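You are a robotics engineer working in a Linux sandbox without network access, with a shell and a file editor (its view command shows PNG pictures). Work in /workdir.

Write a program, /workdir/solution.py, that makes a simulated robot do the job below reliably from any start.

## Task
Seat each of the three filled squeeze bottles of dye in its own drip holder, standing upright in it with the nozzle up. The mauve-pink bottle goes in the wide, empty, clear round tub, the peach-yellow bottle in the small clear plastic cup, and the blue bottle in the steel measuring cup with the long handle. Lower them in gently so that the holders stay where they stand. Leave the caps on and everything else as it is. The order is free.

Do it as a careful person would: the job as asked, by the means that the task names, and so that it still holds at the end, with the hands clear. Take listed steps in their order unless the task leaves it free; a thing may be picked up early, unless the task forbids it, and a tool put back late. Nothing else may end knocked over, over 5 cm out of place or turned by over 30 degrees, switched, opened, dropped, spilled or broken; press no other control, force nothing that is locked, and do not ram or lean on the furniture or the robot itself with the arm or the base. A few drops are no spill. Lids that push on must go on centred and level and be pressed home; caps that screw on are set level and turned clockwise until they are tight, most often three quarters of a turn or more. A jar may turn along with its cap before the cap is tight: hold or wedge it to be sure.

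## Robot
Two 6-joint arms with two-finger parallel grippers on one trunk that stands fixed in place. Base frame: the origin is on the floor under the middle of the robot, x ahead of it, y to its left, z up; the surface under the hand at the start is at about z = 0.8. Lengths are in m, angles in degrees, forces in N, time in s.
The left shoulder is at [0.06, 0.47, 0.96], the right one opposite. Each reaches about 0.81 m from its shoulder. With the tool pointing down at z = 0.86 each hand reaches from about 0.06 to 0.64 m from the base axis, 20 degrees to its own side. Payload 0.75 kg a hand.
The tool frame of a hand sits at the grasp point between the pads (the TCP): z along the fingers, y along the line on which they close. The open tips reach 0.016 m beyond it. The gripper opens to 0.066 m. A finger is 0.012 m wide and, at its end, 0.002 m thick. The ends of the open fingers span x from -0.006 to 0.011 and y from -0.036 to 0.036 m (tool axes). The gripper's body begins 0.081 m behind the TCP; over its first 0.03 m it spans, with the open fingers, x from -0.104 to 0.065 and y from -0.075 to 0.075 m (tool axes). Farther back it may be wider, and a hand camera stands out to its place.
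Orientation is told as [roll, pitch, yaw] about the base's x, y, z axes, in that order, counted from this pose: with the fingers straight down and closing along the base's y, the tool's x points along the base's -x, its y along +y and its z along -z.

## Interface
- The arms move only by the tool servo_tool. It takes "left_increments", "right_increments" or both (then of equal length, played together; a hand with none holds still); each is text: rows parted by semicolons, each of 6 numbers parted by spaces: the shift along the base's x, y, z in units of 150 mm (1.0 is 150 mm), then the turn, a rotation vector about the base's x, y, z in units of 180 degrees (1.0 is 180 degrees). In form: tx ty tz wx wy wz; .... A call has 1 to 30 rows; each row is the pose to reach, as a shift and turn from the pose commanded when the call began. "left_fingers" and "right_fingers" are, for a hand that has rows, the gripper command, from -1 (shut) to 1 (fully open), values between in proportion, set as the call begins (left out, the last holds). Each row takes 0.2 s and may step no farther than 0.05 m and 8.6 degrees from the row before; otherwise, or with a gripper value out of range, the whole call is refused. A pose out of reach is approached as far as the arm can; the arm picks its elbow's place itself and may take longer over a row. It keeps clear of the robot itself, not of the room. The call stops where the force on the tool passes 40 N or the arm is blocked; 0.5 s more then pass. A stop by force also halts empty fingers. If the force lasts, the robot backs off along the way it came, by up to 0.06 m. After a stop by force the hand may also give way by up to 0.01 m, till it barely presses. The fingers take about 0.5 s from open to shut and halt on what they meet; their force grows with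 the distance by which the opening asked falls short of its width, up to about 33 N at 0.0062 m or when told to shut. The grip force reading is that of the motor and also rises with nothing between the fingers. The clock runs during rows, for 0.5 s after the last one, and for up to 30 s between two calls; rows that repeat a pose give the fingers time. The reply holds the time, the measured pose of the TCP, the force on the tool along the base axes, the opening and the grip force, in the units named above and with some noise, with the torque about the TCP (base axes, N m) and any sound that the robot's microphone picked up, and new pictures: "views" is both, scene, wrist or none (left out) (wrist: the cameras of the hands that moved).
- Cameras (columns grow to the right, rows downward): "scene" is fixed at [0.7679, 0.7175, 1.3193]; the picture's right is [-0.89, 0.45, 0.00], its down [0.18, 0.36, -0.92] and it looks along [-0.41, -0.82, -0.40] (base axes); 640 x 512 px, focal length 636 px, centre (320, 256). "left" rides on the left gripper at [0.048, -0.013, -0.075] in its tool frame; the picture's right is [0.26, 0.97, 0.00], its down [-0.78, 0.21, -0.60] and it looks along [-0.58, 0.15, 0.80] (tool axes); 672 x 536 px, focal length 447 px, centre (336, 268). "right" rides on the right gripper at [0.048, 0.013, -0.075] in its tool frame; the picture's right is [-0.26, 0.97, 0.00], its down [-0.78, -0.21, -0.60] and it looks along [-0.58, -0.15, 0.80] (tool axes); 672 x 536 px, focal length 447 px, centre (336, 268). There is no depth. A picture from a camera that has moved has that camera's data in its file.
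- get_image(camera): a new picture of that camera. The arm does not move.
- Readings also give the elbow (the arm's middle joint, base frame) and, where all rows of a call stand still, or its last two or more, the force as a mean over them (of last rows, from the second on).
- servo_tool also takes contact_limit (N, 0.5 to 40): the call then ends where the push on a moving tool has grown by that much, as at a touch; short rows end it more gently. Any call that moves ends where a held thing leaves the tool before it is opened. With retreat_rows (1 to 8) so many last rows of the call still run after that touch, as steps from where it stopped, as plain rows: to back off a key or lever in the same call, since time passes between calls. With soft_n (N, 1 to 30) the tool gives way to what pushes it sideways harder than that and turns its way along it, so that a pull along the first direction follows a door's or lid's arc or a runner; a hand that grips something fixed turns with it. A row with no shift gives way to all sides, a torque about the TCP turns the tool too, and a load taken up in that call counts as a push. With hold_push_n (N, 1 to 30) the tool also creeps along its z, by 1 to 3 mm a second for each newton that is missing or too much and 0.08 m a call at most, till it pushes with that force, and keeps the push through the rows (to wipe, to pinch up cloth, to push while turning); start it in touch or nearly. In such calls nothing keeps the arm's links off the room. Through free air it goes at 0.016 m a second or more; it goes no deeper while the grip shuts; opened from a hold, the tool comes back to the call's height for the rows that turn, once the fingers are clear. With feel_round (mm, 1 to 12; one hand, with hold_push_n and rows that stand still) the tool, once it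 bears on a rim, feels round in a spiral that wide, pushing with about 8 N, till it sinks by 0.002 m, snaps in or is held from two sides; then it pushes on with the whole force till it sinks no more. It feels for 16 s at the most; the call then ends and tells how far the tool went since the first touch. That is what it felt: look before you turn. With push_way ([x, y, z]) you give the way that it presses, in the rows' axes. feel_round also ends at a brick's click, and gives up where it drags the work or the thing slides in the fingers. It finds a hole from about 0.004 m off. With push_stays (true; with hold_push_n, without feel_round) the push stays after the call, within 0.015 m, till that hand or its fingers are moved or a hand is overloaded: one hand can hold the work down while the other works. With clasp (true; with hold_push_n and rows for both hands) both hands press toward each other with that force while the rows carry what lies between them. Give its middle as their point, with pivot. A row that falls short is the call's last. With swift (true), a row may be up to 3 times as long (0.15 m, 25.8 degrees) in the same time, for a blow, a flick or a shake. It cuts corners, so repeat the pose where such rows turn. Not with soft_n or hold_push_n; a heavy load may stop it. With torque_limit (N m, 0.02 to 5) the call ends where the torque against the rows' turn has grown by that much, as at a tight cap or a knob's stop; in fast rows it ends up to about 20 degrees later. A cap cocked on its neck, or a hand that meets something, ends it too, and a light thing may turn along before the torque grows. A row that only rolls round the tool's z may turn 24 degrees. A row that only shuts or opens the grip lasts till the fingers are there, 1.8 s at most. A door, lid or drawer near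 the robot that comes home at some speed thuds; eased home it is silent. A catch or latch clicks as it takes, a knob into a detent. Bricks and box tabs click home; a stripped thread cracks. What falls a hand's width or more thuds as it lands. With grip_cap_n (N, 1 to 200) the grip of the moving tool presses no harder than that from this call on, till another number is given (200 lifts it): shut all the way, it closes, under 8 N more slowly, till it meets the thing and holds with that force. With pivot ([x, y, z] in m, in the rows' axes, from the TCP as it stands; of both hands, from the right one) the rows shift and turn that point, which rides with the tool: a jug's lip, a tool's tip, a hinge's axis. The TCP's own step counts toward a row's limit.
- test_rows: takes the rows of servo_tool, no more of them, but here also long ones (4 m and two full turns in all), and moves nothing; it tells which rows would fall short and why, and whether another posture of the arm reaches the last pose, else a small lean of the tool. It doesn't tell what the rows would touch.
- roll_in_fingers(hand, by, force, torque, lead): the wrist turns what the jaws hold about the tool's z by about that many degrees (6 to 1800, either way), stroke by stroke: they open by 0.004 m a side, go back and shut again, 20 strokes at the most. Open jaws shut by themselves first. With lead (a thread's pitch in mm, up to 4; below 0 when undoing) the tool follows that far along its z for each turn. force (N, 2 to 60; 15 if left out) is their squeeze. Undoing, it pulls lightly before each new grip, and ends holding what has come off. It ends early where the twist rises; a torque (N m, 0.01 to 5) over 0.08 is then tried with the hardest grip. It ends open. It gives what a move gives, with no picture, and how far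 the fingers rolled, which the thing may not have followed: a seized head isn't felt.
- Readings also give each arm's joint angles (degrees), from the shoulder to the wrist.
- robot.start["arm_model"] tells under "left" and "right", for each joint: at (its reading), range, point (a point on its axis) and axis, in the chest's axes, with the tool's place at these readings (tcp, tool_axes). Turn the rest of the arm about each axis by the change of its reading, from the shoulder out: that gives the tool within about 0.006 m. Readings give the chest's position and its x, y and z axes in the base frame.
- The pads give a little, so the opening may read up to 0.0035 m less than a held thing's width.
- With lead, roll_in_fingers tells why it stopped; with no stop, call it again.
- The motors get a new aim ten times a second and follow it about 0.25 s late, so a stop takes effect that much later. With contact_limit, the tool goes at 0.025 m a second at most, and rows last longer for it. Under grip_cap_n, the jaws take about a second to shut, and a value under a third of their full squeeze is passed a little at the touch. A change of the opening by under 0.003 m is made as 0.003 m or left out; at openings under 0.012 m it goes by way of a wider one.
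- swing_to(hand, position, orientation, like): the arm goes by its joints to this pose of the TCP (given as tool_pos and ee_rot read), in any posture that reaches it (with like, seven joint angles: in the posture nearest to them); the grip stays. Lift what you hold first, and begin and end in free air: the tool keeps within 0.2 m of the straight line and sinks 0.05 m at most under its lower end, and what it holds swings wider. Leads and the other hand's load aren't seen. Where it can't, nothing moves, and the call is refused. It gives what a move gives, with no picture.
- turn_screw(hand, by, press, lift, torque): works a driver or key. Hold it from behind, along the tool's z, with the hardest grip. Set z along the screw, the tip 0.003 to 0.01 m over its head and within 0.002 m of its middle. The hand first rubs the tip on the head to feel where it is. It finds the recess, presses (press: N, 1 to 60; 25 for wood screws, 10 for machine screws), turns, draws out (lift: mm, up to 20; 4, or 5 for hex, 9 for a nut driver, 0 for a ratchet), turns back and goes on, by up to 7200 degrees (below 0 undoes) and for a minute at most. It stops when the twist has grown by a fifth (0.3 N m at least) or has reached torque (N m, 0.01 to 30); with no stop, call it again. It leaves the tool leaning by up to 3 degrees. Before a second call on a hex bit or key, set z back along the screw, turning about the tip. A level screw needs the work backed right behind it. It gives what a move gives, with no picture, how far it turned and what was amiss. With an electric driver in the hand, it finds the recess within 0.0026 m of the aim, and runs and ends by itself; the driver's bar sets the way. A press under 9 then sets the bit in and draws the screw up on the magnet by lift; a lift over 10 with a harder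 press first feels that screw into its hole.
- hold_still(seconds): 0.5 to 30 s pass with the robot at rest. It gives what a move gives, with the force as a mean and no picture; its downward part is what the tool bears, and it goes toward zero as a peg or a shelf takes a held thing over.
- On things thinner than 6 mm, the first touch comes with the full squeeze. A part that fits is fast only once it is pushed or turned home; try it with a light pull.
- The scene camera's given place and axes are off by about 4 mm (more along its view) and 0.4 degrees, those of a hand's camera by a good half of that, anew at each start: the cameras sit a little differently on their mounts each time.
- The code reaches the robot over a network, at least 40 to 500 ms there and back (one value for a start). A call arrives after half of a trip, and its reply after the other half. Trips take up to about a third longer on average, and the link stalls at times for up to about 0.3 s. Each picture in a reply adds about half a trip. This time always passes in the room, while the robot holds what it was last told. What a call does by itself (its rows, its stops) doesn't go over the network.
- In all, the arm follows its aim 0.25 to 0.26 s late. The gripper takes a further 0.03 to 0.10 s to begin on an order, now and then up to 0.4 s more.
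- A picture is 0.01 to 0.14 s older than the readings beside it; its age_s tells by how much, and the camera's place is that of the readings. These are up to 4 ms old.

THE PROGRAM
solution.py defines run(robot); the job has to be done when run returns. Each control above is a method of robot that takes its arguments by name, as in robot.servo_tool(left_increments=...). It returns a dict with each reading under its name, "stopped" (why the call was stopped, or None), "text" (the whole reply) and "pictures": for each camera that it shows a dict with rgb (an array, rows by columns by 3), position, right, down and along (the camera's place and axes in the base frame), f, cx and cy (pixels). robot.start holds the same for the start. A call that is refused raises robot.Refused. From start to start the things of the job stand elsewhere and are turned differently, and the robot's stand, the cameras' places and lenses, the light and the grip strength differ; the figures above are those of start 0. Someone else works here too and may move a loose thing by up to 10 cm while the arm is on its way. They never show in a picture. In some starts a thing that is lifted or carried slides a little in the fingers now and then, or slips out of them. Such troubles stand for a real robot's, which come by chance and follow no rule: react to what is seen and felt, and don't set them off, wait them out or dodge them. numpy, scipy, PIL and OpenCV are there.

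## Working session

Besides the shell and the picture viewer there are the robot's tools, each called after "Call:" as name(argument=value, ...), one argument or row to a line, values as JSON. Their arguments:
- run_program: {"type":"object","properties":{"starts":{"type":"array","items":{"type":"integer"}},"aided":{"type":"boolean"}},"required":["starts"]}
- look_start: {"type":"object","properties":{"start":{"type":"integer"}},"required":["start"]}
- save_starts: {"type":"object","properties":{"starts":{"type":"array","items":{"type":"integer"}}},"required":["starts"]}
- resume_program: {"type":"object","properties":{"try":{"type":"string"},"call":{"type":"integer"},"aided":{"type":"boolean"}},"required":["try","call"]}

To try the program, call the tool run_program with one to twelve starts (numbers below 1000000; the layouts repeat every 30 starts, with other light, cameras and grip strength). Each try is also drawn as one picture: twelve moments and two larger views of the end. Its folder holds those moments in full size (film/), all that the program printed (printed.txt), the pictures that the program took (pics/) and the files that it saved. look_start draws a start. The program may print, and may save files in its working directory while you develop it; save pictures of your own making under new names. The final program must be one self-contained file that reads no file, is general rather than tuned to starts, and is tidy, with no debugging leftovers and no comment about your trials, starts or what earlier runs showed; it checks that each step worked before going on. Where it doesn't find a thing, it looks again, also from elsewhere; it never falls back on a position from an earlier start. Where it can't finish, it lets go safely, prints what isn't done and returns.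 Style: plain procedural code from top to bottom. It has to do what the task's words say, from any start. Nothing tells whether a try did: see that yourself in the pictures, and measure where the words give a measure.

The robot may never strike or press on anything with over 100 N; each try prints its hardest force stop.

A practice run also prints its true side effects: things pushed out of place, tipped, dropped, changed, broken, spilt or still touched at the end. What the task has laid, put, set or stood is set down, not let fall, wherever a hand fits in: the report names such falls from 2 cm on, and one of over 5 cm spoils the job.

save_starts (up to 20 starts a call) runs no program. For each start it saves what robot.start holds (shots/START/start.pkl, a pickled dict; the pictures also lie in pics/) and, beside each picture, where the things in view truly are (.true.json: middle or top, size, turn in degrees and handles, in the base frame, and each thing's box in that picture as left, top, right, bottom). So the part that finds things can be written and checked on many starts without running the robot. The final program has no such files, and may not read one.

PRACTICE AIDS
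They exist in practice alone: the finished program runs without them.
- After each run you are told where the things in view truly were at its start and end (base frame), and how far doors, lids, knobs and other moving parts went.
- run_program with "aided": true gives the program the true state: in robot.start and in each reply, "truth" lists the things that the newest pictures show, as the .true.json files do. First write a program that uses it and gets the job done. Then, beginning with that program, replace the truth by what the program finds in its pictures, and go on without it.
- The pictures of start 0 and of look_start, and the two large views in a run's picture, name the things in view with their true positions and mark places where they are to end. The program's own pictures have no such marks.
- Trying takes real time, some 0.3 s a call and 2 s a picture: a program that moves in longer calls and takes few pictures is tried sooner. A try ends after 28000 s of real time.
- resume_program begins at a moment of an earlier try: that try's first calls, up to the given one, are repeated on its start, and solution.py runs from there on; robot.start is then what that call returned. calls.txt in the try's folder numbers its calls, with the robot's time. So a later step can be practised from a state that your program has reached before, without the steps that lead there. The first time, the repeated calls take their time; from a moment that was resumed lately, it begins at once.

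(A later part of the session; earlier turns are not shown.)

```bash
cd /workdir && cat src/p2.py
```

```text
# ---------------------------------------------------------------- outlines in pictures

EDGE, LINE, RED = 0, 1, 2  # what an outline point shows
WALL, RING, UNDERSIDE, TOPSIDE, SPOT = range(5)  # how it lies on the thing
CHANCE = 0.25  # a response that speaks neither for a match nor against it


def wall(r0, h0, r1, h1, count):
    slope = (r1 - r0) / (h1 - h0)
    return [(WALL, EDGE, r0 + slope * (h - h0), h, slope, side, 1)
            for h in np.linspace(h0, h1, count) for side in (-1, 1)]


def ring(radius, height, count):
    return [(RING, LINE, radius, height, 0, a, 1) for a in np.arange(count) * 2 * np.pi / count]


def arc(lie, radius, height, count):
    return [(lie, EDGE, radius, height, 0, a, 1) for a in np.linspace(-1.15, 1.15, count)]


def shape(radius, height, points):
    """A thing that is round about its axis, with the points of its outline."""
    lie, shows, r, h, slope, angle, weight = np.array(points, np.float32).T
    return Record(radius=radius, height=height, lie=lie, shows=shows, r=r, h=h,
                  slope=slope, angle=angle, weight=weight / weight.sum())


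BOTTLE = shape(0.0245, 0.209,
               wall(0.0243, 0.008, 0.0242, 0.137, 14) + arc(UNDERSIDE, 0.0243, 0.0027, 9)
               + wall(0.0161, 0.161, 0.0161, 0.170, 3) + arc(UNDERSIDE, 0.0158, 0.1583, 3)
               + arc(TOPSIDE, 0.0162, 0.1723, 2) + wall(0.0045, 0.182, 0.0039, 0.191, 2)
               + wall(0.005, 0.2, 0.005, 0.206, 2) + arc(TOPSIDE, 0.0048, 0.2089, 3)
               + [(SPOT, RED, 0, 0.203, 0, 0, 8)])
CLEAR_CUP = shape(0.038, 0.080, wall(0.0282, 0.006, 0.0352, 0.068, 7) + ring(0.0368, 0.079, 30)
                  + arc(UNDERSIDE, 0.0279, 0.0018, 9))
STEEL_CUP = shape(0.040, 0.052, wall(0.0357, 0.006, 0.0368, 0.038, 5) + ring(0.0393, 0.0513, 30)
                  + arc(UNDERSIDE, 0.0357, 0.0006, 9))
TUB = shape(0.081, 0.092, wall(0.0574, 0.006, 0.0678, 0.056, 6) + ring(0.0747, 0.0918, 24)
            + ring(0.079, 0.0845, 25) + arc(UNDERSIDE, 0.0567, 0.002, 9))
SHAPES = {"clear cup": CLEAR_CUP, "steel cup": STEEL_CUP, "empty tub": TUB, "full tub": TUB,
          **dict.fromkeys(HOLDER_OF, BOTTLE)}

# What the open fingers cover in the left hand's picture; the right one is its mirror image.
FINGER_SHADES = [[(0, 124), (202, 119), (205, 188), (22, 536), (0, 536)],
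                 [(490, 194), (672, 287), (672, 536), (514, 536), (459, 238)]]
OPEN_VIEW = 9.0


def finger_shade(camera, size):
    """Depth picture that is zero where a hand's own fingers are."""
    depth = np.full(size, OPEN_VIEW, np.float32)
    if camera != "scene":
        cv2.fillPoly(depth, [np.array(corners) for corners in FINGER_SHADES], 0.0)
    return np.ascontiguousarray(depth[:, ::-1]) if camera == "right" else depth


def features(rgb):
    """Sharp and blurred maps of gradient products, curvature and redness."""
    image = cv2.GaussianBlur(rgb.astype(np.float32), (0, 0), 0.8)
    gx, gy = cv2.Sobel(image, -1, 1, 0) / 8, cv2.Sobel(image, -1, 0, 1) / 8
    redness = (image[..., 0] - image[..., 1:].max(2)) / (image[..., 0] + 10)
    redness = np.clip((redness - 0.3) / 0.2, 0, 1)
    sharp = np.dstack([(gx * gx).mean(2), (gx * gy).mean(2), (gy * gy).mean(2), redness])
    grey = cv2.GaussianBlur(image.mean(2), (0, 0), 0.75)
    curvature = np.dstack([cv2.Sobel(grey, -1, i, 2 - i) / -4 for i in (2, 1, 0)])
    blurred = cv2.GaussianBlur(sharp, (0, 0), 2.5) * 2
    return Record(sharp=sharp, curvature=curvature, blurred=blurred)


def sample(image, pixels, mode=cv2.INTER_LINEAR):
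    """Values of a picture at a table (rows x columns x 2) of places; zero outside it."""
    return cv2.remap(image, (pixels - 0.5).astype(np.float32), None, mode)


def to_pixels(view, points):
    return view.focal * points[..., :2] / np.maximum(points[..., 2:], 1e-3) + view.centre


def outline(view, eye, form, feet, spines):
    """Points (camera axes), pixels and picture normals of a shape at many places."""
    feet = ((feet - eye[0]) @ eye[1]).astype(np.float32)
    spines = (spines @ eye[1]).astype(np.float32)
    eye_height = -(feet * spines).sum(1, keepdims=True)
    toward = -feet - eye_height * spines
    eye_distance = np.linalg.norm(toward, axis=1, keepdims=True) + 1e-6
    toward /= eye_distance
    frame = np.stack([toward, np.cross(spines, toward), spines], 1)

    on_wall = form.lie == WALL
    grazing = (form.r + form.slope * (eye_height - form.h)) / eye_distance
    far_side = np.where(eye_height > form.h, form.lie == TOPSIDE, form.lie == UNDERSIDE)
    cos = np.where(on_wall, np.minimum(grazing, 0.95), np.cos(form.angle) * (1 - 2 * far_side.astype(np.float32)))
    sin = np.where(on_wall, form.angle * np.sqrt(1 - np.minimum(cos * cos, 1)), np.sin(form.angle))
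    exists = np.where(on_wall, grazing < 0.95, (form.lie != UNDERSIDE) | far_side | (cos > grazing))

    points = feet[:, None] + np.stack([form.r * cos, form.r * sin, form.h + 0 * cos], -1) @ frame
    tangents = np.stack([np.where(on_wall, form.slope * cos, -sin), np.where(on_wall, form.slope * sin, cos),
                         on_wall + 0 * cos], -1) @ frame
    along = tangents[..., :2] * points[..., 2:] - points[..., :2] * tangents[..., 2:]
    normals = along[..., ::-1] * (np.float32([1, -1]) / (np.hypot(along[..., :1], along[..., 1:]) + 1e-9))
    return points, to_pixels(view, points), normals, exists


def in_sight(depth, points, pixels):
    return (points[..., 2] > 0.03) & (sample(depth, pixels, cv2.INTER_NEAREST) > points[..., 2])


def contrast(view, pixels, normals, shows, blurred=False):
    """How strongly the picture shows an edge or a bright line across each normal, and its redness."""
    nx, ny = normals[..., 0], normals[..., 1]
    xx, xy, yy = nx * nx, 2 * nx * ny, ny * ny
    t = sample(view.maps.blurred if blurred else view.maps.sharp, pixels)
    across = np.maximum(t[..., 0] * xx + t[..., 1] * xy + t[..., 2] * yy, 0)
    strength = np.sqrt(across) - np.sqrt(np.maximum(t[..., 0] + t[..., 2] - across, 0))
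    if not blurred and (shows == LINE).any():
        c = sample(view.maps.curvature, pixels)
        across = c[..., 0] * xx + c[..., 1] * xy + c[..., 2] * yy
        strength = np.where(shows == LINE, 2 * (across - np.abs(c[..., 0] + c[..., 2] - across)), strength)
    return np.maximum(strength, 0), np.minimum(t[..., 3], 1)


def evidence(view, eye, depth, form, feet, spines, blurred=False):
    """For many places of a shape: how far the picture speaks for it, and the share that is in sight."""
    points, pixels, normals, exists = outline(view, eye, form, feet, spines)
    seen = exists & in_sight(depth, points, pixels)
    strength, redness = contrast(view, pixels, normals, form.shows, blurred)
    response = np.where(form.shows == RED, redness, strength / (strength + 3))
    return ((response - CHANCE - 0.1 * blurred) * seen) @ form.weight, seen @ form.weight


def thing_balls(form, pose):
    """Balls that fill a thing, if it hides what lies behind it."""
    if form is BOTTLE:
        heights = np.r_[np.arange(0.015, 0.14, 0.012), 0.165]
        radii = np.r_[np.full(len(heights) - 1, 0.025), 0.018]
    elif form is STEEL_CUP:
        heights, radii = np.array([0.02]), np.array([0.035])
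    else:
        heights, radii = np.zeros(0), np.zeros(0)
    return pose[0] + heights[:, None] * pose[1][:, 2], radii


def shade(view, eye, balls):
    """Depth picture of whatever may hide a thing from a view."""
    depth = np.full(view.fingers.shape, OPEN_VIEW, np.float32)
    centres = (np.vstack([b[0] for b in balls]) - eye[0]) @ eye[1]
    radii = np.concatenate([b[1] for b in balls])
    pixels = to_pixels(view, centres)
    for i in np.argsort(-centres[:, 2]):
        if centres[i, 2] > radii[i] and np.abs(pixels[i]).max() < 3000:
            size = int(view.focal * radii[i] / centres[i, 2] + 2)
            cv2.circle(depth, (int(pixels[i, 0]), int(pixels[i, 1])), size, float(centres[i, 2]), -1)
    return np.minimum(depth, view.fingers)


def shade_for(world, mean, view, name):
    """The shade cast by the arms and by all known things but the one named."""
    things = [thing_balls(SHAPES[n], pose_of(body, mean)) for n, body in world.things.items() if n != name]
    return shade(view, pose_of(view.body, mean), view.arms + things)


# ---------------------------------------------------------------- fitting and finding

MATCH = 0.08  # least evidence per share in sight that counts as a match


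def model_doubt(foot, eye):
    """Covariance of the part of a thing's twist that a picture cannot pin down."""
    sight = 0.005 * (foot - eye[0])
    doubt = np.diag(np.r_[np.full(3, 0.25 * DEG), np.full(3, 0.0003)] ** 2)
    doubt[3:, 3:] += np.outer(sight, sight)
    return doubt


def best_twist(world, view, eye, depth, form, pose, spread):
    """Search the likely twists of a thing, coarsely and then finely, for the best outline."""
    root = np.linalg.cholesky(spread)
    foot, spine = pose[0], pose[1][:, 2]

    def rate(draws, blurred):
        twists = draws @ root.T
        spines = unit(spine + np.cross(twists[:, :3], spine))
        value = evidence(view, eye, depth, form, foot + twists[:, 3:], spines, blurred)[0]
        return value - 0.002 * (draws ** 2).sum(1)

    blur = view.focal * np.sqrt(np.trace(spread[3:, 3:]) / 3) / np.linalg.norm(foot - eye[0])
    draws = world.random.normal(size=(int(np.clip(25 * blur ** 2, 200, 6000)), 6)) * 1.15
    draws[0] = 0
    values, step = rate(draws, blur > 5), 0.5
    while step * blur > 0.4:
        draws = draws[np.argsort(-values)[:20]]
        draws = np.vstack([draws, np.repeat(draws, 15, 0) + step * world.random.normal(size=(300, 6))])
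        values, step = rate(draws, step * blur > 3.5), step * 0.65
    return root @ draws[values.argmax()]


def edge_pull(view, eye, depth, form, foot, spine, reach):
    """Normal equations for the twist that moves an outline onto the nearest edges."""
    points, pixels, normals, exists = (a[0] for a in outline(view, eye, form, foot[None], spine[None]))
    steps = np.arange(-reach, reach + 0.01, 0.25)
    probes = pixels[:, None] + steps[:, None] * normals[:, None]
    strength = contrast(view, probes, normals[:, None], form.shows[:, None])[0]
    peak = (strength * np.exp(-0.7 * (steps / reach) ** 2)).argmax(1)
    height, shift = strength.max(1), steps[peak]
    usable = (exists & in_sight(depth, points[None], pixels[None])[0] & (form.shows != RED)
              & (np.abs(shift) < reach) & (height > 1))
    weight = usable * height / (height + 3) / (0.8 + shift ** 2)
    rate = np.c_[normals, -(normals * points[:, :2]).sum(1) / points[:, 2]] * view.focal / points[:, 2:]
    rate = rate @ eye[1].T
    rows = np.c_[np.cross(points @ eye[1].T + eye[0] - foot, rate), rate]
    return rows.T @ (rows * weight[:, None]), rows.T @ (weight * shift)


def fit_view(world, belief, view, name, body):
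    """Match a thing in one view; returns the updated belief, the evidence and the share in sight."""
    mean, cov = belief
    form, eye, pose = SHAPES[name], pose_of(view.body, mean), pose_of(body, mean)
    depth = shade_for(world, mean, view, name)
    share = evidence(view, eye, depth, form, pose[0][None], pose[1][None, :, 2])[1][0]
    if share < 0.25:
        return belief, 0.0, 0.0
    relative = relative_map(body, view.body, mean)
    linked, floor = cov @ relative.T, model_doubt(pose[0], eye)
    spread = relative @ linked + floor
    pull = np.linalg.solve(spread, best_twist(world, view, eye, depth, form, pose, spread))
    for reach in (3, 2, 2, None):
        guess, slack = mean + linked @ pull, floor @ pull
        eye, pose = pose_of(view.body, guess), pose_of(body, guess)
        foot, spine = pose[0] + slack[3:], turn(slack[:3]) @ pose[1][:, 2]
        if reach:
            stiffness, force = edge_pull(view, eye, depth, form, foot, spine, reach)
            blend = np.linalg.inv(np.eye(6) + stiffness @ spread)
            pull = blend @ (force + stiffness @ spread @ pull)
    value, share = (a[0] for a in evidence(view, eye, depth, form, foot[None], spine[None]))
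    surprise = pull @ spread @ pull
    value -= 0.002 * surprise
    if share < 0.25 or value < MATCH * share or surprise > 36:
        return belief, min(value, 0.5 * MATCH * share), share
    cov = cov - linked @ blend @ stiffness @ linked.T
    return (guess, (cov + cov.T) / 2), value, share


def fit(world, belief, views, name, body):
    """Try a thing's body against several views, those that show it best first."""
    def promise(view):
        eye, pose = pose_of(view.body, belief[0]), pose_of(body, belief[0])
        share = evidence(view, eye, view.fingers, SHAPES[name], pose[0][None], pose[1][None, :, 2])[1][0]
        return share + (view.camera == "scene")

    trial = Record(belief=belief, body=body, value=0.0, share=0.0, cameras=[])
    for view in sorted(views, key=promise, reverse=True):
        before = trial.belief
        trial.belief, value, share = fit_view(world, before, view, name, body)
        trial.value, trial.share = trial.value + value, trial.share + share
        if trial.belief is not before:
            trial.cameras.append(view.camera)
    return trial


def taken(world, name, feet):
    """Whether places are ruled out for a thing because another one stands there."""
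    form, result = SHAPES[name], np.zeros(feet.shape[:-1], bool)
    for other in world.things:
        if other != name and (SHAPES[other] is BOTTLE) == (form is BOTTLE):
            apart = np.linalg.norm(feet - where(world, other)[0], axis=-1)
            result |= apart < form.radius + SHAPES[other].radius - 0.015
    return result


def likely_spots(world, views, name, low, high, count):
    """The places within a rectangle where the views speak most for a standing thing."""
    mean, cov = world.belief
    pitch = 0.005 if np.max(high - low) > 0.4 else 0.003
    grid = np.stack(np.meshgrid(np.arange(low[0], high[0], pitch), np.arange(low[1], high[1], pitch)), -1)
    feet = np.c_[grid.reshape(-1, 2), np.full(grid[..., 0].size, TABLE)]
    form, total = SHAPES[name], np.zeros(grid.shape[:2])
    for view in views:
        eye, depth = pose_of(view.body, mean), shade_for(world, mean, view, name)
        middles = (feet + UP * form.height / 2 - eye[0]) @ eye[1]
        off_centre = np.abs(to_pixels(view, middles) - view.centre) / view.centre
        framed = np.flatnonzero((middles[:, 2] > 0.05) & (off_centre.max(1) < 1.3))
        values = np.zeros(len(feet))
        for part in np.array_split(framed, len(framed) // 3000 + 1):
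            if len(part):
                values[part] = evidence(view, eye, depth, form, feet[part], np.tile(UP, (len(part), 1)), True)[0]
        drift = riding_on(view.body, eye[0] + 0.4 * eye[1][:, 2], eye[1])
        drift = np.sqrt(np.trace((drift.map @ cov[np.ix_(drift.slots, drift.slots)] @ drift.map.T)[3:, 3:]))
        cells = 1 + 2 * int(np.ceil((0.002 if view.camera == "scene" else 0.7 * drift) / pitch))
        total += maximum_filter(values.reshape(total.shape), cells) + 0.1 * values.reshape(total.shape)
    total = np.where(taken(world, name, feet), -np.inf, total.ravel())
    spots = []
    for _ in range(count):
        best = total.argmax()
        if not spots or total[best] > 0.3 * spots[0][1]:
            spots.append((feet[best], total[best]))
        total[np.linalg.norm(feet - feet[best], axis=1) < 0.02] = -np.inf
    return [foot for foot, _ in spots]


def search(world, views, name, low, high, count=3):
    """The best fit of a standing thing within a rectangle."""
    trials = []
    for foot in likely_spots(world, views, name, low, high, count):
        belief, body = free_body(world.belief, (foot, np.eye(3)), STANDING_DOUBT)
        trials.append(fit(world, belief, views, name, body))
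        if taken(world, name, pose_of(body, trials[-1].belief[0])[0]):
            trials[-1].value = 0.0
    return max(trials, key=lambda trial: trial.value)


def convincing(trial, least=0.15):
    return trial.value > max(least, 0.2 * trial.share)


def confirmed(trial):
    """Whether a thing shows where it was expected, which takes less than finding it anew."""
    return trial.value > max(0.12, 0.1 * trial.share)


def accept(world, name, trial):
    world.belief, world.things[name] = trial.belief, trial.body


def where(world, name):
    return pose_of(world.things[name], world.belief[0])


def tint_of(world, views, name):
    """How far red exceeds green and blue in what a thing contains."""
    form, foot, tints = SHAPES[name], where(world, name)[0], []
    for view in views:
        eye = pose_of(view.body, world.belief[0])
        side = unit(np.cross(UP, foot - eye[0]))
        points = np.array([[foot + h * form.height * UP + s * form.radius * side
                            for h in np.linspace(0.1, 0.6, 11) for s in (-0.5, 0, 0.5)]])
        points = (points - eye[0]) @ eye[1]
        pixels = to_pixels(view, points)
        seen = in_sight(shade_for(world, world.belief[0], view, name), points, pixels)
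        if seen.mean() > 0.4:
            red, *others = sample(view.rgb, pixels)[seen].astype(float).T
            tints.append(np.median((red - others) / (red + others + 10), axis=1))
    return np.mean(tints, axis=0) if tints else np.full(2, np.nan)


# ---------------------------------------------------------------- readings and views

def new_world(robot):
    """Everything that the program knows."""
    world = Record(robot=robot, things={}, lost=set(), hands={}, floor=LOW_FLOOR, random=np.random.default_rng(0))
    pictures = robot.start["pictures"]
    world.belief, world.scene = free_body((np.zeros(0), np.zeros((0, 0))), camera_pose(pictures["scene"]), SCENE_DOUBT)
    for hand in SHOULDER:
        world.belief, errors = extend(world.belief, ARM_DOUBT, ARM_BIAS)
        world.hands[hand] = Record(errors=errors, play=None, joints=None, holds=None, load=None)
    take_readings(world, robot.start)
    for hand, arm in world.hands.items():
        arm.mount = compose(inverse(arm.reading), camera_pose(pictures[hand]))
        arm.lens = lens_of(hand, pictures[hand])
    return world


def lens_of(camera, picture):
    return Record(camera=camera, focal=float(picture["f"]), centre=np.float32([picture["cx"], picture["cy"]]),
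                  fingers=finger_shade(camera, picture["rgb"].shape[:2]))


def camera_pose(picture):
    axes = np.array([picture["right"], picture["down"], picture["along"]], float).T
    return np.array(picture["position"], float), Rotation.from_matrix(axes).as_matrix()


def take_readings(world, reply):
    for hand, arm in world.hands.items():
        turned = Rotation.from_euler("xyz", reply[hand + "_ee_rot"], degrees=True).as_matrix()
        arm.reading = np.array(reply[hand + "_tool_pos"], float), turned @ tool_axes(0.0, np.pi / 2)
        arm.gap = reply[hand + "_finger_gap"]


def renew_play(world, hand):
    """Let the part of an arm's error that its joint offsets do not explain drift with its travel."""
    arm = world.hands[hand]
    joints = solve_arm(hand, *arm.reading)[0]
    share = 0.0 if arm.play is None else 0.97 * np.exp(-np.linalg.norm(joints - arm.joints) / (40 * DEG))
    world.belief, arm.play = extend(world.belief, PLAY_DOUBT * np.sqrt(1 - share ** 2), 0.0, arm.play, share)
    arm.joints = joints


def hand_body(world, hand, reading=None):
    """The tool as it truly stands when the arm reads a pose (by default its present one)."""
    arm = world.hands[hand]
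    reading = reading or arm.reading
    return Record(pos=reading[0], axes=reading[1], slots=np.r_[arm.errors, arm.play],
                  map=np.hstack([arm_error_map(hand, reading), np.eye(6)]))


def hand_pose(world, hand):
    return pose_of(hand_body(world, hand), world.belief[0])


def renew_grip(world, hand):
    """Let a held bottle ride on the hand, allowing for a slide in the fingers since the last look."""
    arm, tool = world.hands[hand], hand_body(world, hand)
    world.belief, arm.slide = extend(world.belief, SLIDE_DOUBT, 0.0, arm.slide, 1.0)
    body = riding_on(tool, *compose(arm.reading, arm.grip))
    by_slide = shift_pivot(body.pos - tool.pos) @ np.kron(np.eye(2), body.axes)
    body.slots, body.map = np.r_[body.slots, arm.slide], np.hstack([body.map, by_slide])
    world.things[arm.holds] = body


def release(world, hand):
    """Take the bottle of a hand to stand on the table under where it hung."""
    arm = world.hands[hand]
    foot = np.r_[compose(hand_pose(world, hand), arm.load)[0][:2], TABLE + 0.002]
    world.belief, world.things[arm.holds] = free_body(world.belief, (foot, np.eye(3)), RELEASED_DOUBT)
    arm.holds = arm.load = None


def make_views(world, pictures):
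    """Views of pictures that were taken at the present readings."""
    for hand, arm in world.hands.items():
        renew_play(world, hand)
        if arm.holds:
            renew_grip(world, hand)
    views = []
    for camera, picture in pictures.items():
        view = lens_of(camera, picture)
        view.body = world.scene if camera == "scene" else riding_on(hand_body(world, camera), *camera_pose(picture))
        view.rgb = np.ascontiguousarray(picture["rgb"])
        view.maps = features(view.rgb)
        view.arms = [arm_balls(h, *hand_pose(world, h), world.hands[h].gap) for h in SHOULDER if h != camera]
        views.append(view)
    return views


def look(world, cameras):
    """New views, once the arms are at rest.  A bottle that has left the fingers is held no longer."""
    take_readings(world, world.robot.hold_still(seconds=0.5))
    for hand, arm in world.hands.items():
        if arm.holds and arm.gap < 0.02:
            release(world, hand)
    return make_views(world, {name: world.robot.get_image(camera=name)["pictures"][name] for name in cameras})


def track(world, views, name):
    """Match a thing where it was, or else nearby in case it was moved or has slid; returns the better trial."""
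    body = world.things[name]
    trial = fit(world, world.belief, views, name, body)
    if trial.share > 0.5 and trial.value < 0.33 * trial.share:
        if name in standing_places(world):
            foot = where(world, name)[0][:2]
            moved = search(world, views, name, foot - 0.12, foot + 0.12)
        else:
            mean, cov = world.belief[0], world.belief[1].copy()
            cov[body.slots[-6:], body.slots[-6:]] += (5 * SLIDE_DOUBT) ** 2
            moved = fit(world, (mean, cov), views, name, body)
        if convincing(moved, 0.25) and moved.value > 1.3 * trial.value + 0.05:
            trial = moved
    accept(world, name, trial)
    return trial


def watch(world, cameras):
    """Update all places from new pictures; returns the trial of each thing."""
    views, standing = look(world, cameras), standing_places(world)
    trials = {name: track(world, views, name) for name in sorted(world.things, key=lambda name: name not in standing)}
    for hand, arm in world.hands.items():
        if arm.holds:
            arm.load = compose(inverse(hand_pose(world, hand)), where(world, arm.holds))
    return trials


def standing_places(world):
    """Where the things are that no hand holds."""
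    held = [arm.holds for arm in world.hands.values()]
    return {name: where(world, name)[0] for name in world.things if name not in held}
```

```bash
cd /workdir && cat src/p3.py
```

```text
# ---------------------------------------------------------------- planning

GRIP_HEIGHT = 0.118  # of the grasp point above a bottle's bottom
LIFT_HEIGHT = 0.125  # of a lifted bottle's bottom above the table
HOVER = 0.045  # of a bottle's bottom above its holder's rim when it arrives
STANDOFF = 0.10
PITCHES = np.arange(45, 19, -5) * DEG  # any steeper, and the nozzle would meet the gripper's body
LOW_FLOOR, HIGH_FLOOR = TABLE + 0.075, TABLE + 0.21  # over unlisted things, and over bottles not yet found
NO_BALLS = np.zeros((0, 3)), np.zeros(0)

JOINT_LOW = np.array([-165, -98, 33, -160, 10, -165]) * DEG
JOINT_HIGH = np.array([165, 67, 160, 160, 123, 165]) * DEG
JOINT_COMFORT = np.array([20, 8, 28, 60, 22, 30]) * DEG
JOINT_WEIGHT = np.array([0.5, 0.5, 4.0, 0.5, 0.5, 0.5])  # on a stretched elbow, friction reads as a large force
LEAST_GAP, GOOD_GAP = 0.006, 0.045


def raised(pose, height):
    return pose[0] + height * UP, pose[1]


def backed(pose, distance):
    return pose[0] - distance * pose[1][..., 2], pose[1]


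def between(start, goal, shares):
    """Poses along the straight way from one pose to another."""
    shares = np.asarray(shares)[:, None]
    return start[0] + shares * (goal[0] - start[0]), turn(shares * turn_of(goal[1] @ start[1].T)) @ start[1]


def length(start, goal):
    """Distance between two poses; a turn counts as the arc that the wrist makes."""
    return np.hypot(np.linalg.norm(goal[0] - start[0]), HAND * np.linalg.norm(turn_of(goal[1] @ start[1].T)))


def sweep(poses, step=0.015):
    """Closely spaced poses along a chain of poses."""
    legs = [between(a, b, np.linspace(0, 1, int(length(a, b) / step) + 2)) for a, b in zip(poses, poses[1:])]
    return tuple(np.concatenate(parts) for parts in zip(*legs))


def without(places, name):
    return {other: foot for other, foot in places.items() if other != name}


def room_for(world, places, balls=NO_BALLS, load=None):
    """What an arm has to keep clear of, and the pose in its hand of a bottle that it carries.

    Things are upright posts.  Beyond the farthest of them, unlisted things may be as high as a jug.
    """
    posts = []
    for name, foot in places.items():
        form = SHAPES[name]
        parts = [(0.025, 0.172), (0.008, 0.212)] if form is BOTTLE else [(form.radius, form.height)]
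        posts += [(*foot[:2], radius, TABLE + height) for radius, height in parts]
    far = max([0.5] + [where(world, name)[0][0] for name in world.things]) + 0.10
    return Record(posts=np.reshape(posts, (-1, 4)), balls=balls, load=load, far=far, floor=world.floor)


def loaded_balls(hand, pos, axes, load):
    """Balls that cover an arm and the bottle in its hand."""
    centres, radii = arm_balls(hand, pos, axes)
    if load is None:
        return centres, radii
    inside, sizes = thing_balls(BOTTLE, load)
    return np.concatenate([centres, pos[..., None, :] + inside @ np.swapaxes(axes, -1, -2)], -2), np.r_[radii, sizes]


def clearance(hand, pos, axes, room):
    """Distances of an arm and its load from the room's floor, from each post and from its balls."""
    centres, radii = loaded_balls(hand, pos, axes, room.load)
    x, y, z = (centres[..., i, None] for i in range(3))
    aside = np.hypot(x - room.posts[:, 0], y - room.posts[:, 1]) - room.posts[:, 2]
    aside, above = np.concatenate([aside, room.far - x], -1), z - np.r_[room.posts[:, 3], TABLE + 0.27]
    from_posts = np.where(np.minimum(aside, above) > 0, np.hypot(aside, above), np.maximum(aside, above))
    from_balls = (cdist(centres.reshape(-1, 3), room.balls[0]) - room.balls[1] - 0.025).min(1, initial=np.inf)
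    return (np.concatenate([z - room.floor, from_posts, from_balls.reshape(z.shape)], -1) - radii[:, None]).min(-2)


def strain(world, hand, pos, axes, room):
    """How near poses come to each joint limit and obstacle (0 at ease, 1 at the limit), and their joints."""
    errors = world.belief[0][world.hands[hand].errors]
    joints = solve_arm(hand, pos - axes @ errors[9:], axes)[0] - errors[:6]
    by_joints = 1 - np.minimum(joints - JOINT_LOW, JOINT_HIGH - joints) / JOINT_COMFORT
    by_gaps = (GOOD_GAP - clearance(hand, pos, axes, room)) / (GOOD_GAP - LEAST_GAP)
    return np.maximum(np.concatenate([by_joints, by_gaps], -1), 0), joints


def strain_cost(strains):
    return strains[..., :6] ** 2 @ JOINT_WEIGHT + 0.3 * strains[..., 6] ** 2 + 1.2 * (strains[..., 7:] ** 2).sum(-1)


def way_cost(world, hand, pos, axes, room, allowed=1.0):
    """Cost of ways through closely spaced poses; infinite where they cannot be taken."""
    strains, joints = strain(world, hand, pos, axes, room)
    costs, steps = strain_cost(strains), np.abs(np.diff(joints, axis=-2)).max(-1)
    cost = 0.5 * costs.max(-1) + 0.5 * costs.mean(-1) + 0.15 * steps.sum(-1)
    return np.where((strains > allowed).any((-2, -1)) | (steps.max(-1) > 30 * DEG), np.inf, cost)


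def route(world, hand, start, goal, room):
    """Cost and poses of the cheapest way to a goal: straight, or over one or two poses between."""
    allowed = np.maximum(1.0, np.max([strain(world, hand, *end, room)[0] for end in (start, goal)], 0) + 0.05)

    def rated(*vias):
        poses = [start, *vias, goal]
        cost = way_cost(world, hand, *sweep(poses), room, allowed) + 0.05 * len(vias)
        return cost + sum(map(length, poses, poses[1:])), poses[1:]

    def detour(share):
        pos, axes = (a[0] for a in between(start, goal, [share]))
        shift = world.random.normal(size=3) * world.random.choice([0.04, 0.08, 0.14])
        shift[2] = abs(shift[2]) if room.load is None or world.random.random() < 0.3 else 0.0
        dip = world.random.uniform(0, 0.5) * (room.load is None)
        return pos + shift, about_z(world.random.normal() * 0.3) @ turn(dip * axes[:, 1]) @ axes

    ways = [rated()]
    for height in (0.06, 0.12, 0.2):
        level = min(start[0][2], goal[0][2]) + height
        above = [raised(end, level - end[0][2]) for end in (start, goal) if end[0][2] < level - 0.02]
        ways.append(rated(*above))
    for tried in range(400):
        if tried in (0, 100) and min(cost for cost, _ in ways) < length(start, goal) + (2.5 if tried else 0.5):
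            break
        shares = world.random.uniform(0.2, 0.8, 1) if tried % 2 else world.random.uniform(0, 0.4, 2) + [0, 0.6]
        ways.append(rated(*map(detour, shares)))
    return min(ways, key=lambda way: way[0])


def stances(world, hand, hold, foot, height, room):
    """Costs and poses, cheapest first, in which a hand can take or leave a bottle standing at `foot`.

    `hold` is the hand's pose relative to the bottle, which has to be free to rise by `height`.
    """
    swerves = np.arange(-80, 81, 5) * DEG
    spins = about_z(heading_of(foot - SHOULDER[hand]) - heading_of(hold[1][:, 2]) + swerves)
    pos, axes = foot + spins @ hold[0], spins @ hold[1]
    way = [backed((pos, axes), d)[0] for d in np.linspace(STANDOFF, 0, 6)]
    way += [pos + h * UP for h in np.linspace(0.02, height, 6)]
    costs = way_cost(world, hand, np.stack(way, 1), np.stack([axes] * len(way), 1), room) + 0.1 * np.abs(swerves)
    return [(costs[i], (pos[i], axes[i])) for i in np.argsort(costs) if np.isfinite(costs[i])]


def hover_height(holder):
    return SHAPES[holder].height + HOVER if holder else LIFT_HEIGHT


def transfers(world, bottle, places, spot=None):
    """Ways to take a bottle and stand it in its holder, or else on a spot: cheapest first, without the carry."""
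    holder = HOLDER_OF[bottle] if spot is None else None
    target, room, found = places.get(holder, spot), room_for(world, without(places, bottle)), []
    for hand, pitch in product(SHOULDER, PITCHES):
        hold = GRIP_HEIGHT * UP, tool_axes(0.0, pitch)
        takes = stances(world, hand, hold, places[bottle], LIFT_HEIGHT, room)[:12:3]
        leaves = stances(world, hand, hold, target, hover_height(holder), room)[:12:3]
        for (take_cost, take), (leave_cost, leave) in product(takes, leaves):
            twist = np.ptp([solve_arm(hand, *pose)[0][3] for pose in (take, leave)])
            found.append(Record(bottle=bottle, hand=hand, take=take, leave=leave, load=inverse(hold),
                                holder=holder, spot=places[bottle] if holder else spot,
                                cost=take_cost + leave_cost + 0.3 * twist + 0.5 * (PITCHES[0] - pitch)))
    return sorted(found, key=lambda plan: plan.cost)


def with_carry(world, plans):
    """The best of several transfers, counting its carry; None if none can be carried out."""
    done = []
    for plan in plans[:24]:
        room = room_for(world, without(standing_places(world), plan.bottle), load=plan.load)
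        ends = raised(plan.take, LIFT_HEIGHT), raised(plan.leave, hover_height(plan.holder))
        cost = plan.cost + route(world, plan.hand, *ends, room)[0]
        if np.isfinite(cost):
            done.append((cost, plan))
        if len(done) == 4:
            break
    return min(done, key=lambda pair: pair[0])[1] if done else None


def is_free(places, foot):
    """Whether there is room to stand a bottle at `foot`."""
    return all(np.linalg.norm((foot - other)[:2]) > SHAPES[name].radius + 0.04 for name, other in places.items())


def free_spots(world, places, count):
    """Places among the things where a bottle can be stood."""
    feet = np.array([foot for name, foot in places.items() if name != "full tub"])
    spots = world.random.dirichlet(np.full(len(feet), 0.5), 20 * count) @ feet
    return [np.r_[spot[:2], TABLE] for spot in spots if is_free(places, spot)][:count]


def relay(world, bottle):
    """A transfer to a free spot from which the bottle can be brought to its holder."""
    places, plans = standing_places(world), []
    for spot in free_spots(world, places, 20):
        onward = transfers(world, bottle, {**places, bottle: spot})
        for plan in transfers(world, bottle, places, spot)[:2] if onward else []:
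            plan.cost += onward[0].cost
            plans.append(plan)
    return with_carry(world, sorted(plans, key=lambda plan: plan.cost))


def next_transfer(world, waiting):
    """The first transfer of the order in which the bottles are least in each other's way."""
    places = standing_places(world)

    @cache
    def options(bottle, seated):
        return transfers(world, bottle, {**places, **{name: places[HOLDER_OF[name]] for name in seated}})

    def order_cost(order):
        steps = [options(bottle, frozenset(order[:i])) for i, bottle in enumerate(order)]
        return sum(plans[0].cost if plans else 100 - i for i, plans in enumerate(steps))

    firsts = dict.fromkeys(order[0] for order in sorted(permutations(waiting), key=order_cost))
    direct = (with_carry(world, options(bottle, frozenset())) for bottle in firsts)
    return next(filter(None, chain(direct, (relay(world, bottle) for bottle in firsts))), None)


def lookouts(world, hand, foot, hiders, room):
    """Poses, best first, from which a hand's camera sees a spot on the table and the space above it."""
    arm = world.hands[hand]
    swerve, dip, distance, aside, down = world.random.uniform(
        [-60 * DEG, 25 * DEG, 0.28, -15 * DEG, 15 * DEG], [60 * DEG, 55 * DEG, 0.62, 15 * DEG, 45 * DEG], (1500, 5)).T
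    bearing = heading_of(foot - SHOULDER[hand]) + swerve
    axes = tool_axes(bearing + aside, dip + down)
    pos = foot + 0.08 * UP - distance[:, None] * tool_axes(bearing, dip)[..., 2] - axes @ arm.mount[0]
    pos[0], axes[0] = hand_pose(world, hand)
    eyes = pos + axes @ arm.mount[0]

    round_it, above_it = about_z(np.arange(6) * np.pi / 3) @ [0.04, 0, 0.06], np.outer([0, 0.1, 0.15, 0.2, 0.26], UP)
    rays = foot + np.vstack([round_it, above_it]) - eyes[:, None]
    points = rays @ axes @ arm.mount[1]
    framed = in_sight(cv2.erode(arm.lens.fingers, np.ones((25, 25))), points, to_pixels(arm.lens, points))
    offsets = hiders[0] - eyes[:, None]
    along = unit(rays) @ np.swapaxes(offsets, 1, 2)
    crossed = (offsets ** 2).sum(-1)[:, None] - along ** 2 < (hiders[1] + 0.005) ** 2
    hidden = (crossed & (along < np.linalg.norm(rays, axis=-1, keepdims=True))).any(-1)
    across = np.abs(np.sin(heading_of(foot - eyes) - heading_of(foot - world.scene.pos)))
    worth = 2 * (framed & ~hidden).mean(1) + 0.4 * across - 2 * np.linalg.norm(rays[:, 0], axis=-1)
    worth[0] += 0.3

    worth[strain(world, hand, pos, axes, room_for(world, {}))[0].max(1) > 0.8] = -np.inf
    best = np.argsort(-worth)[:250]
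    strains = np.array([strain(world, hand, pos[i], axes[i], room)[0] for i in best])
    worth = np.where(strains.max(1) < 0.8, worth[best] - strain_cost(strains), -np.inf)
    return [(pos[best[i]], axes[best[i]]) for i in np.argsort(-worth)[:5] if np.isfinite(worth[i])]
```

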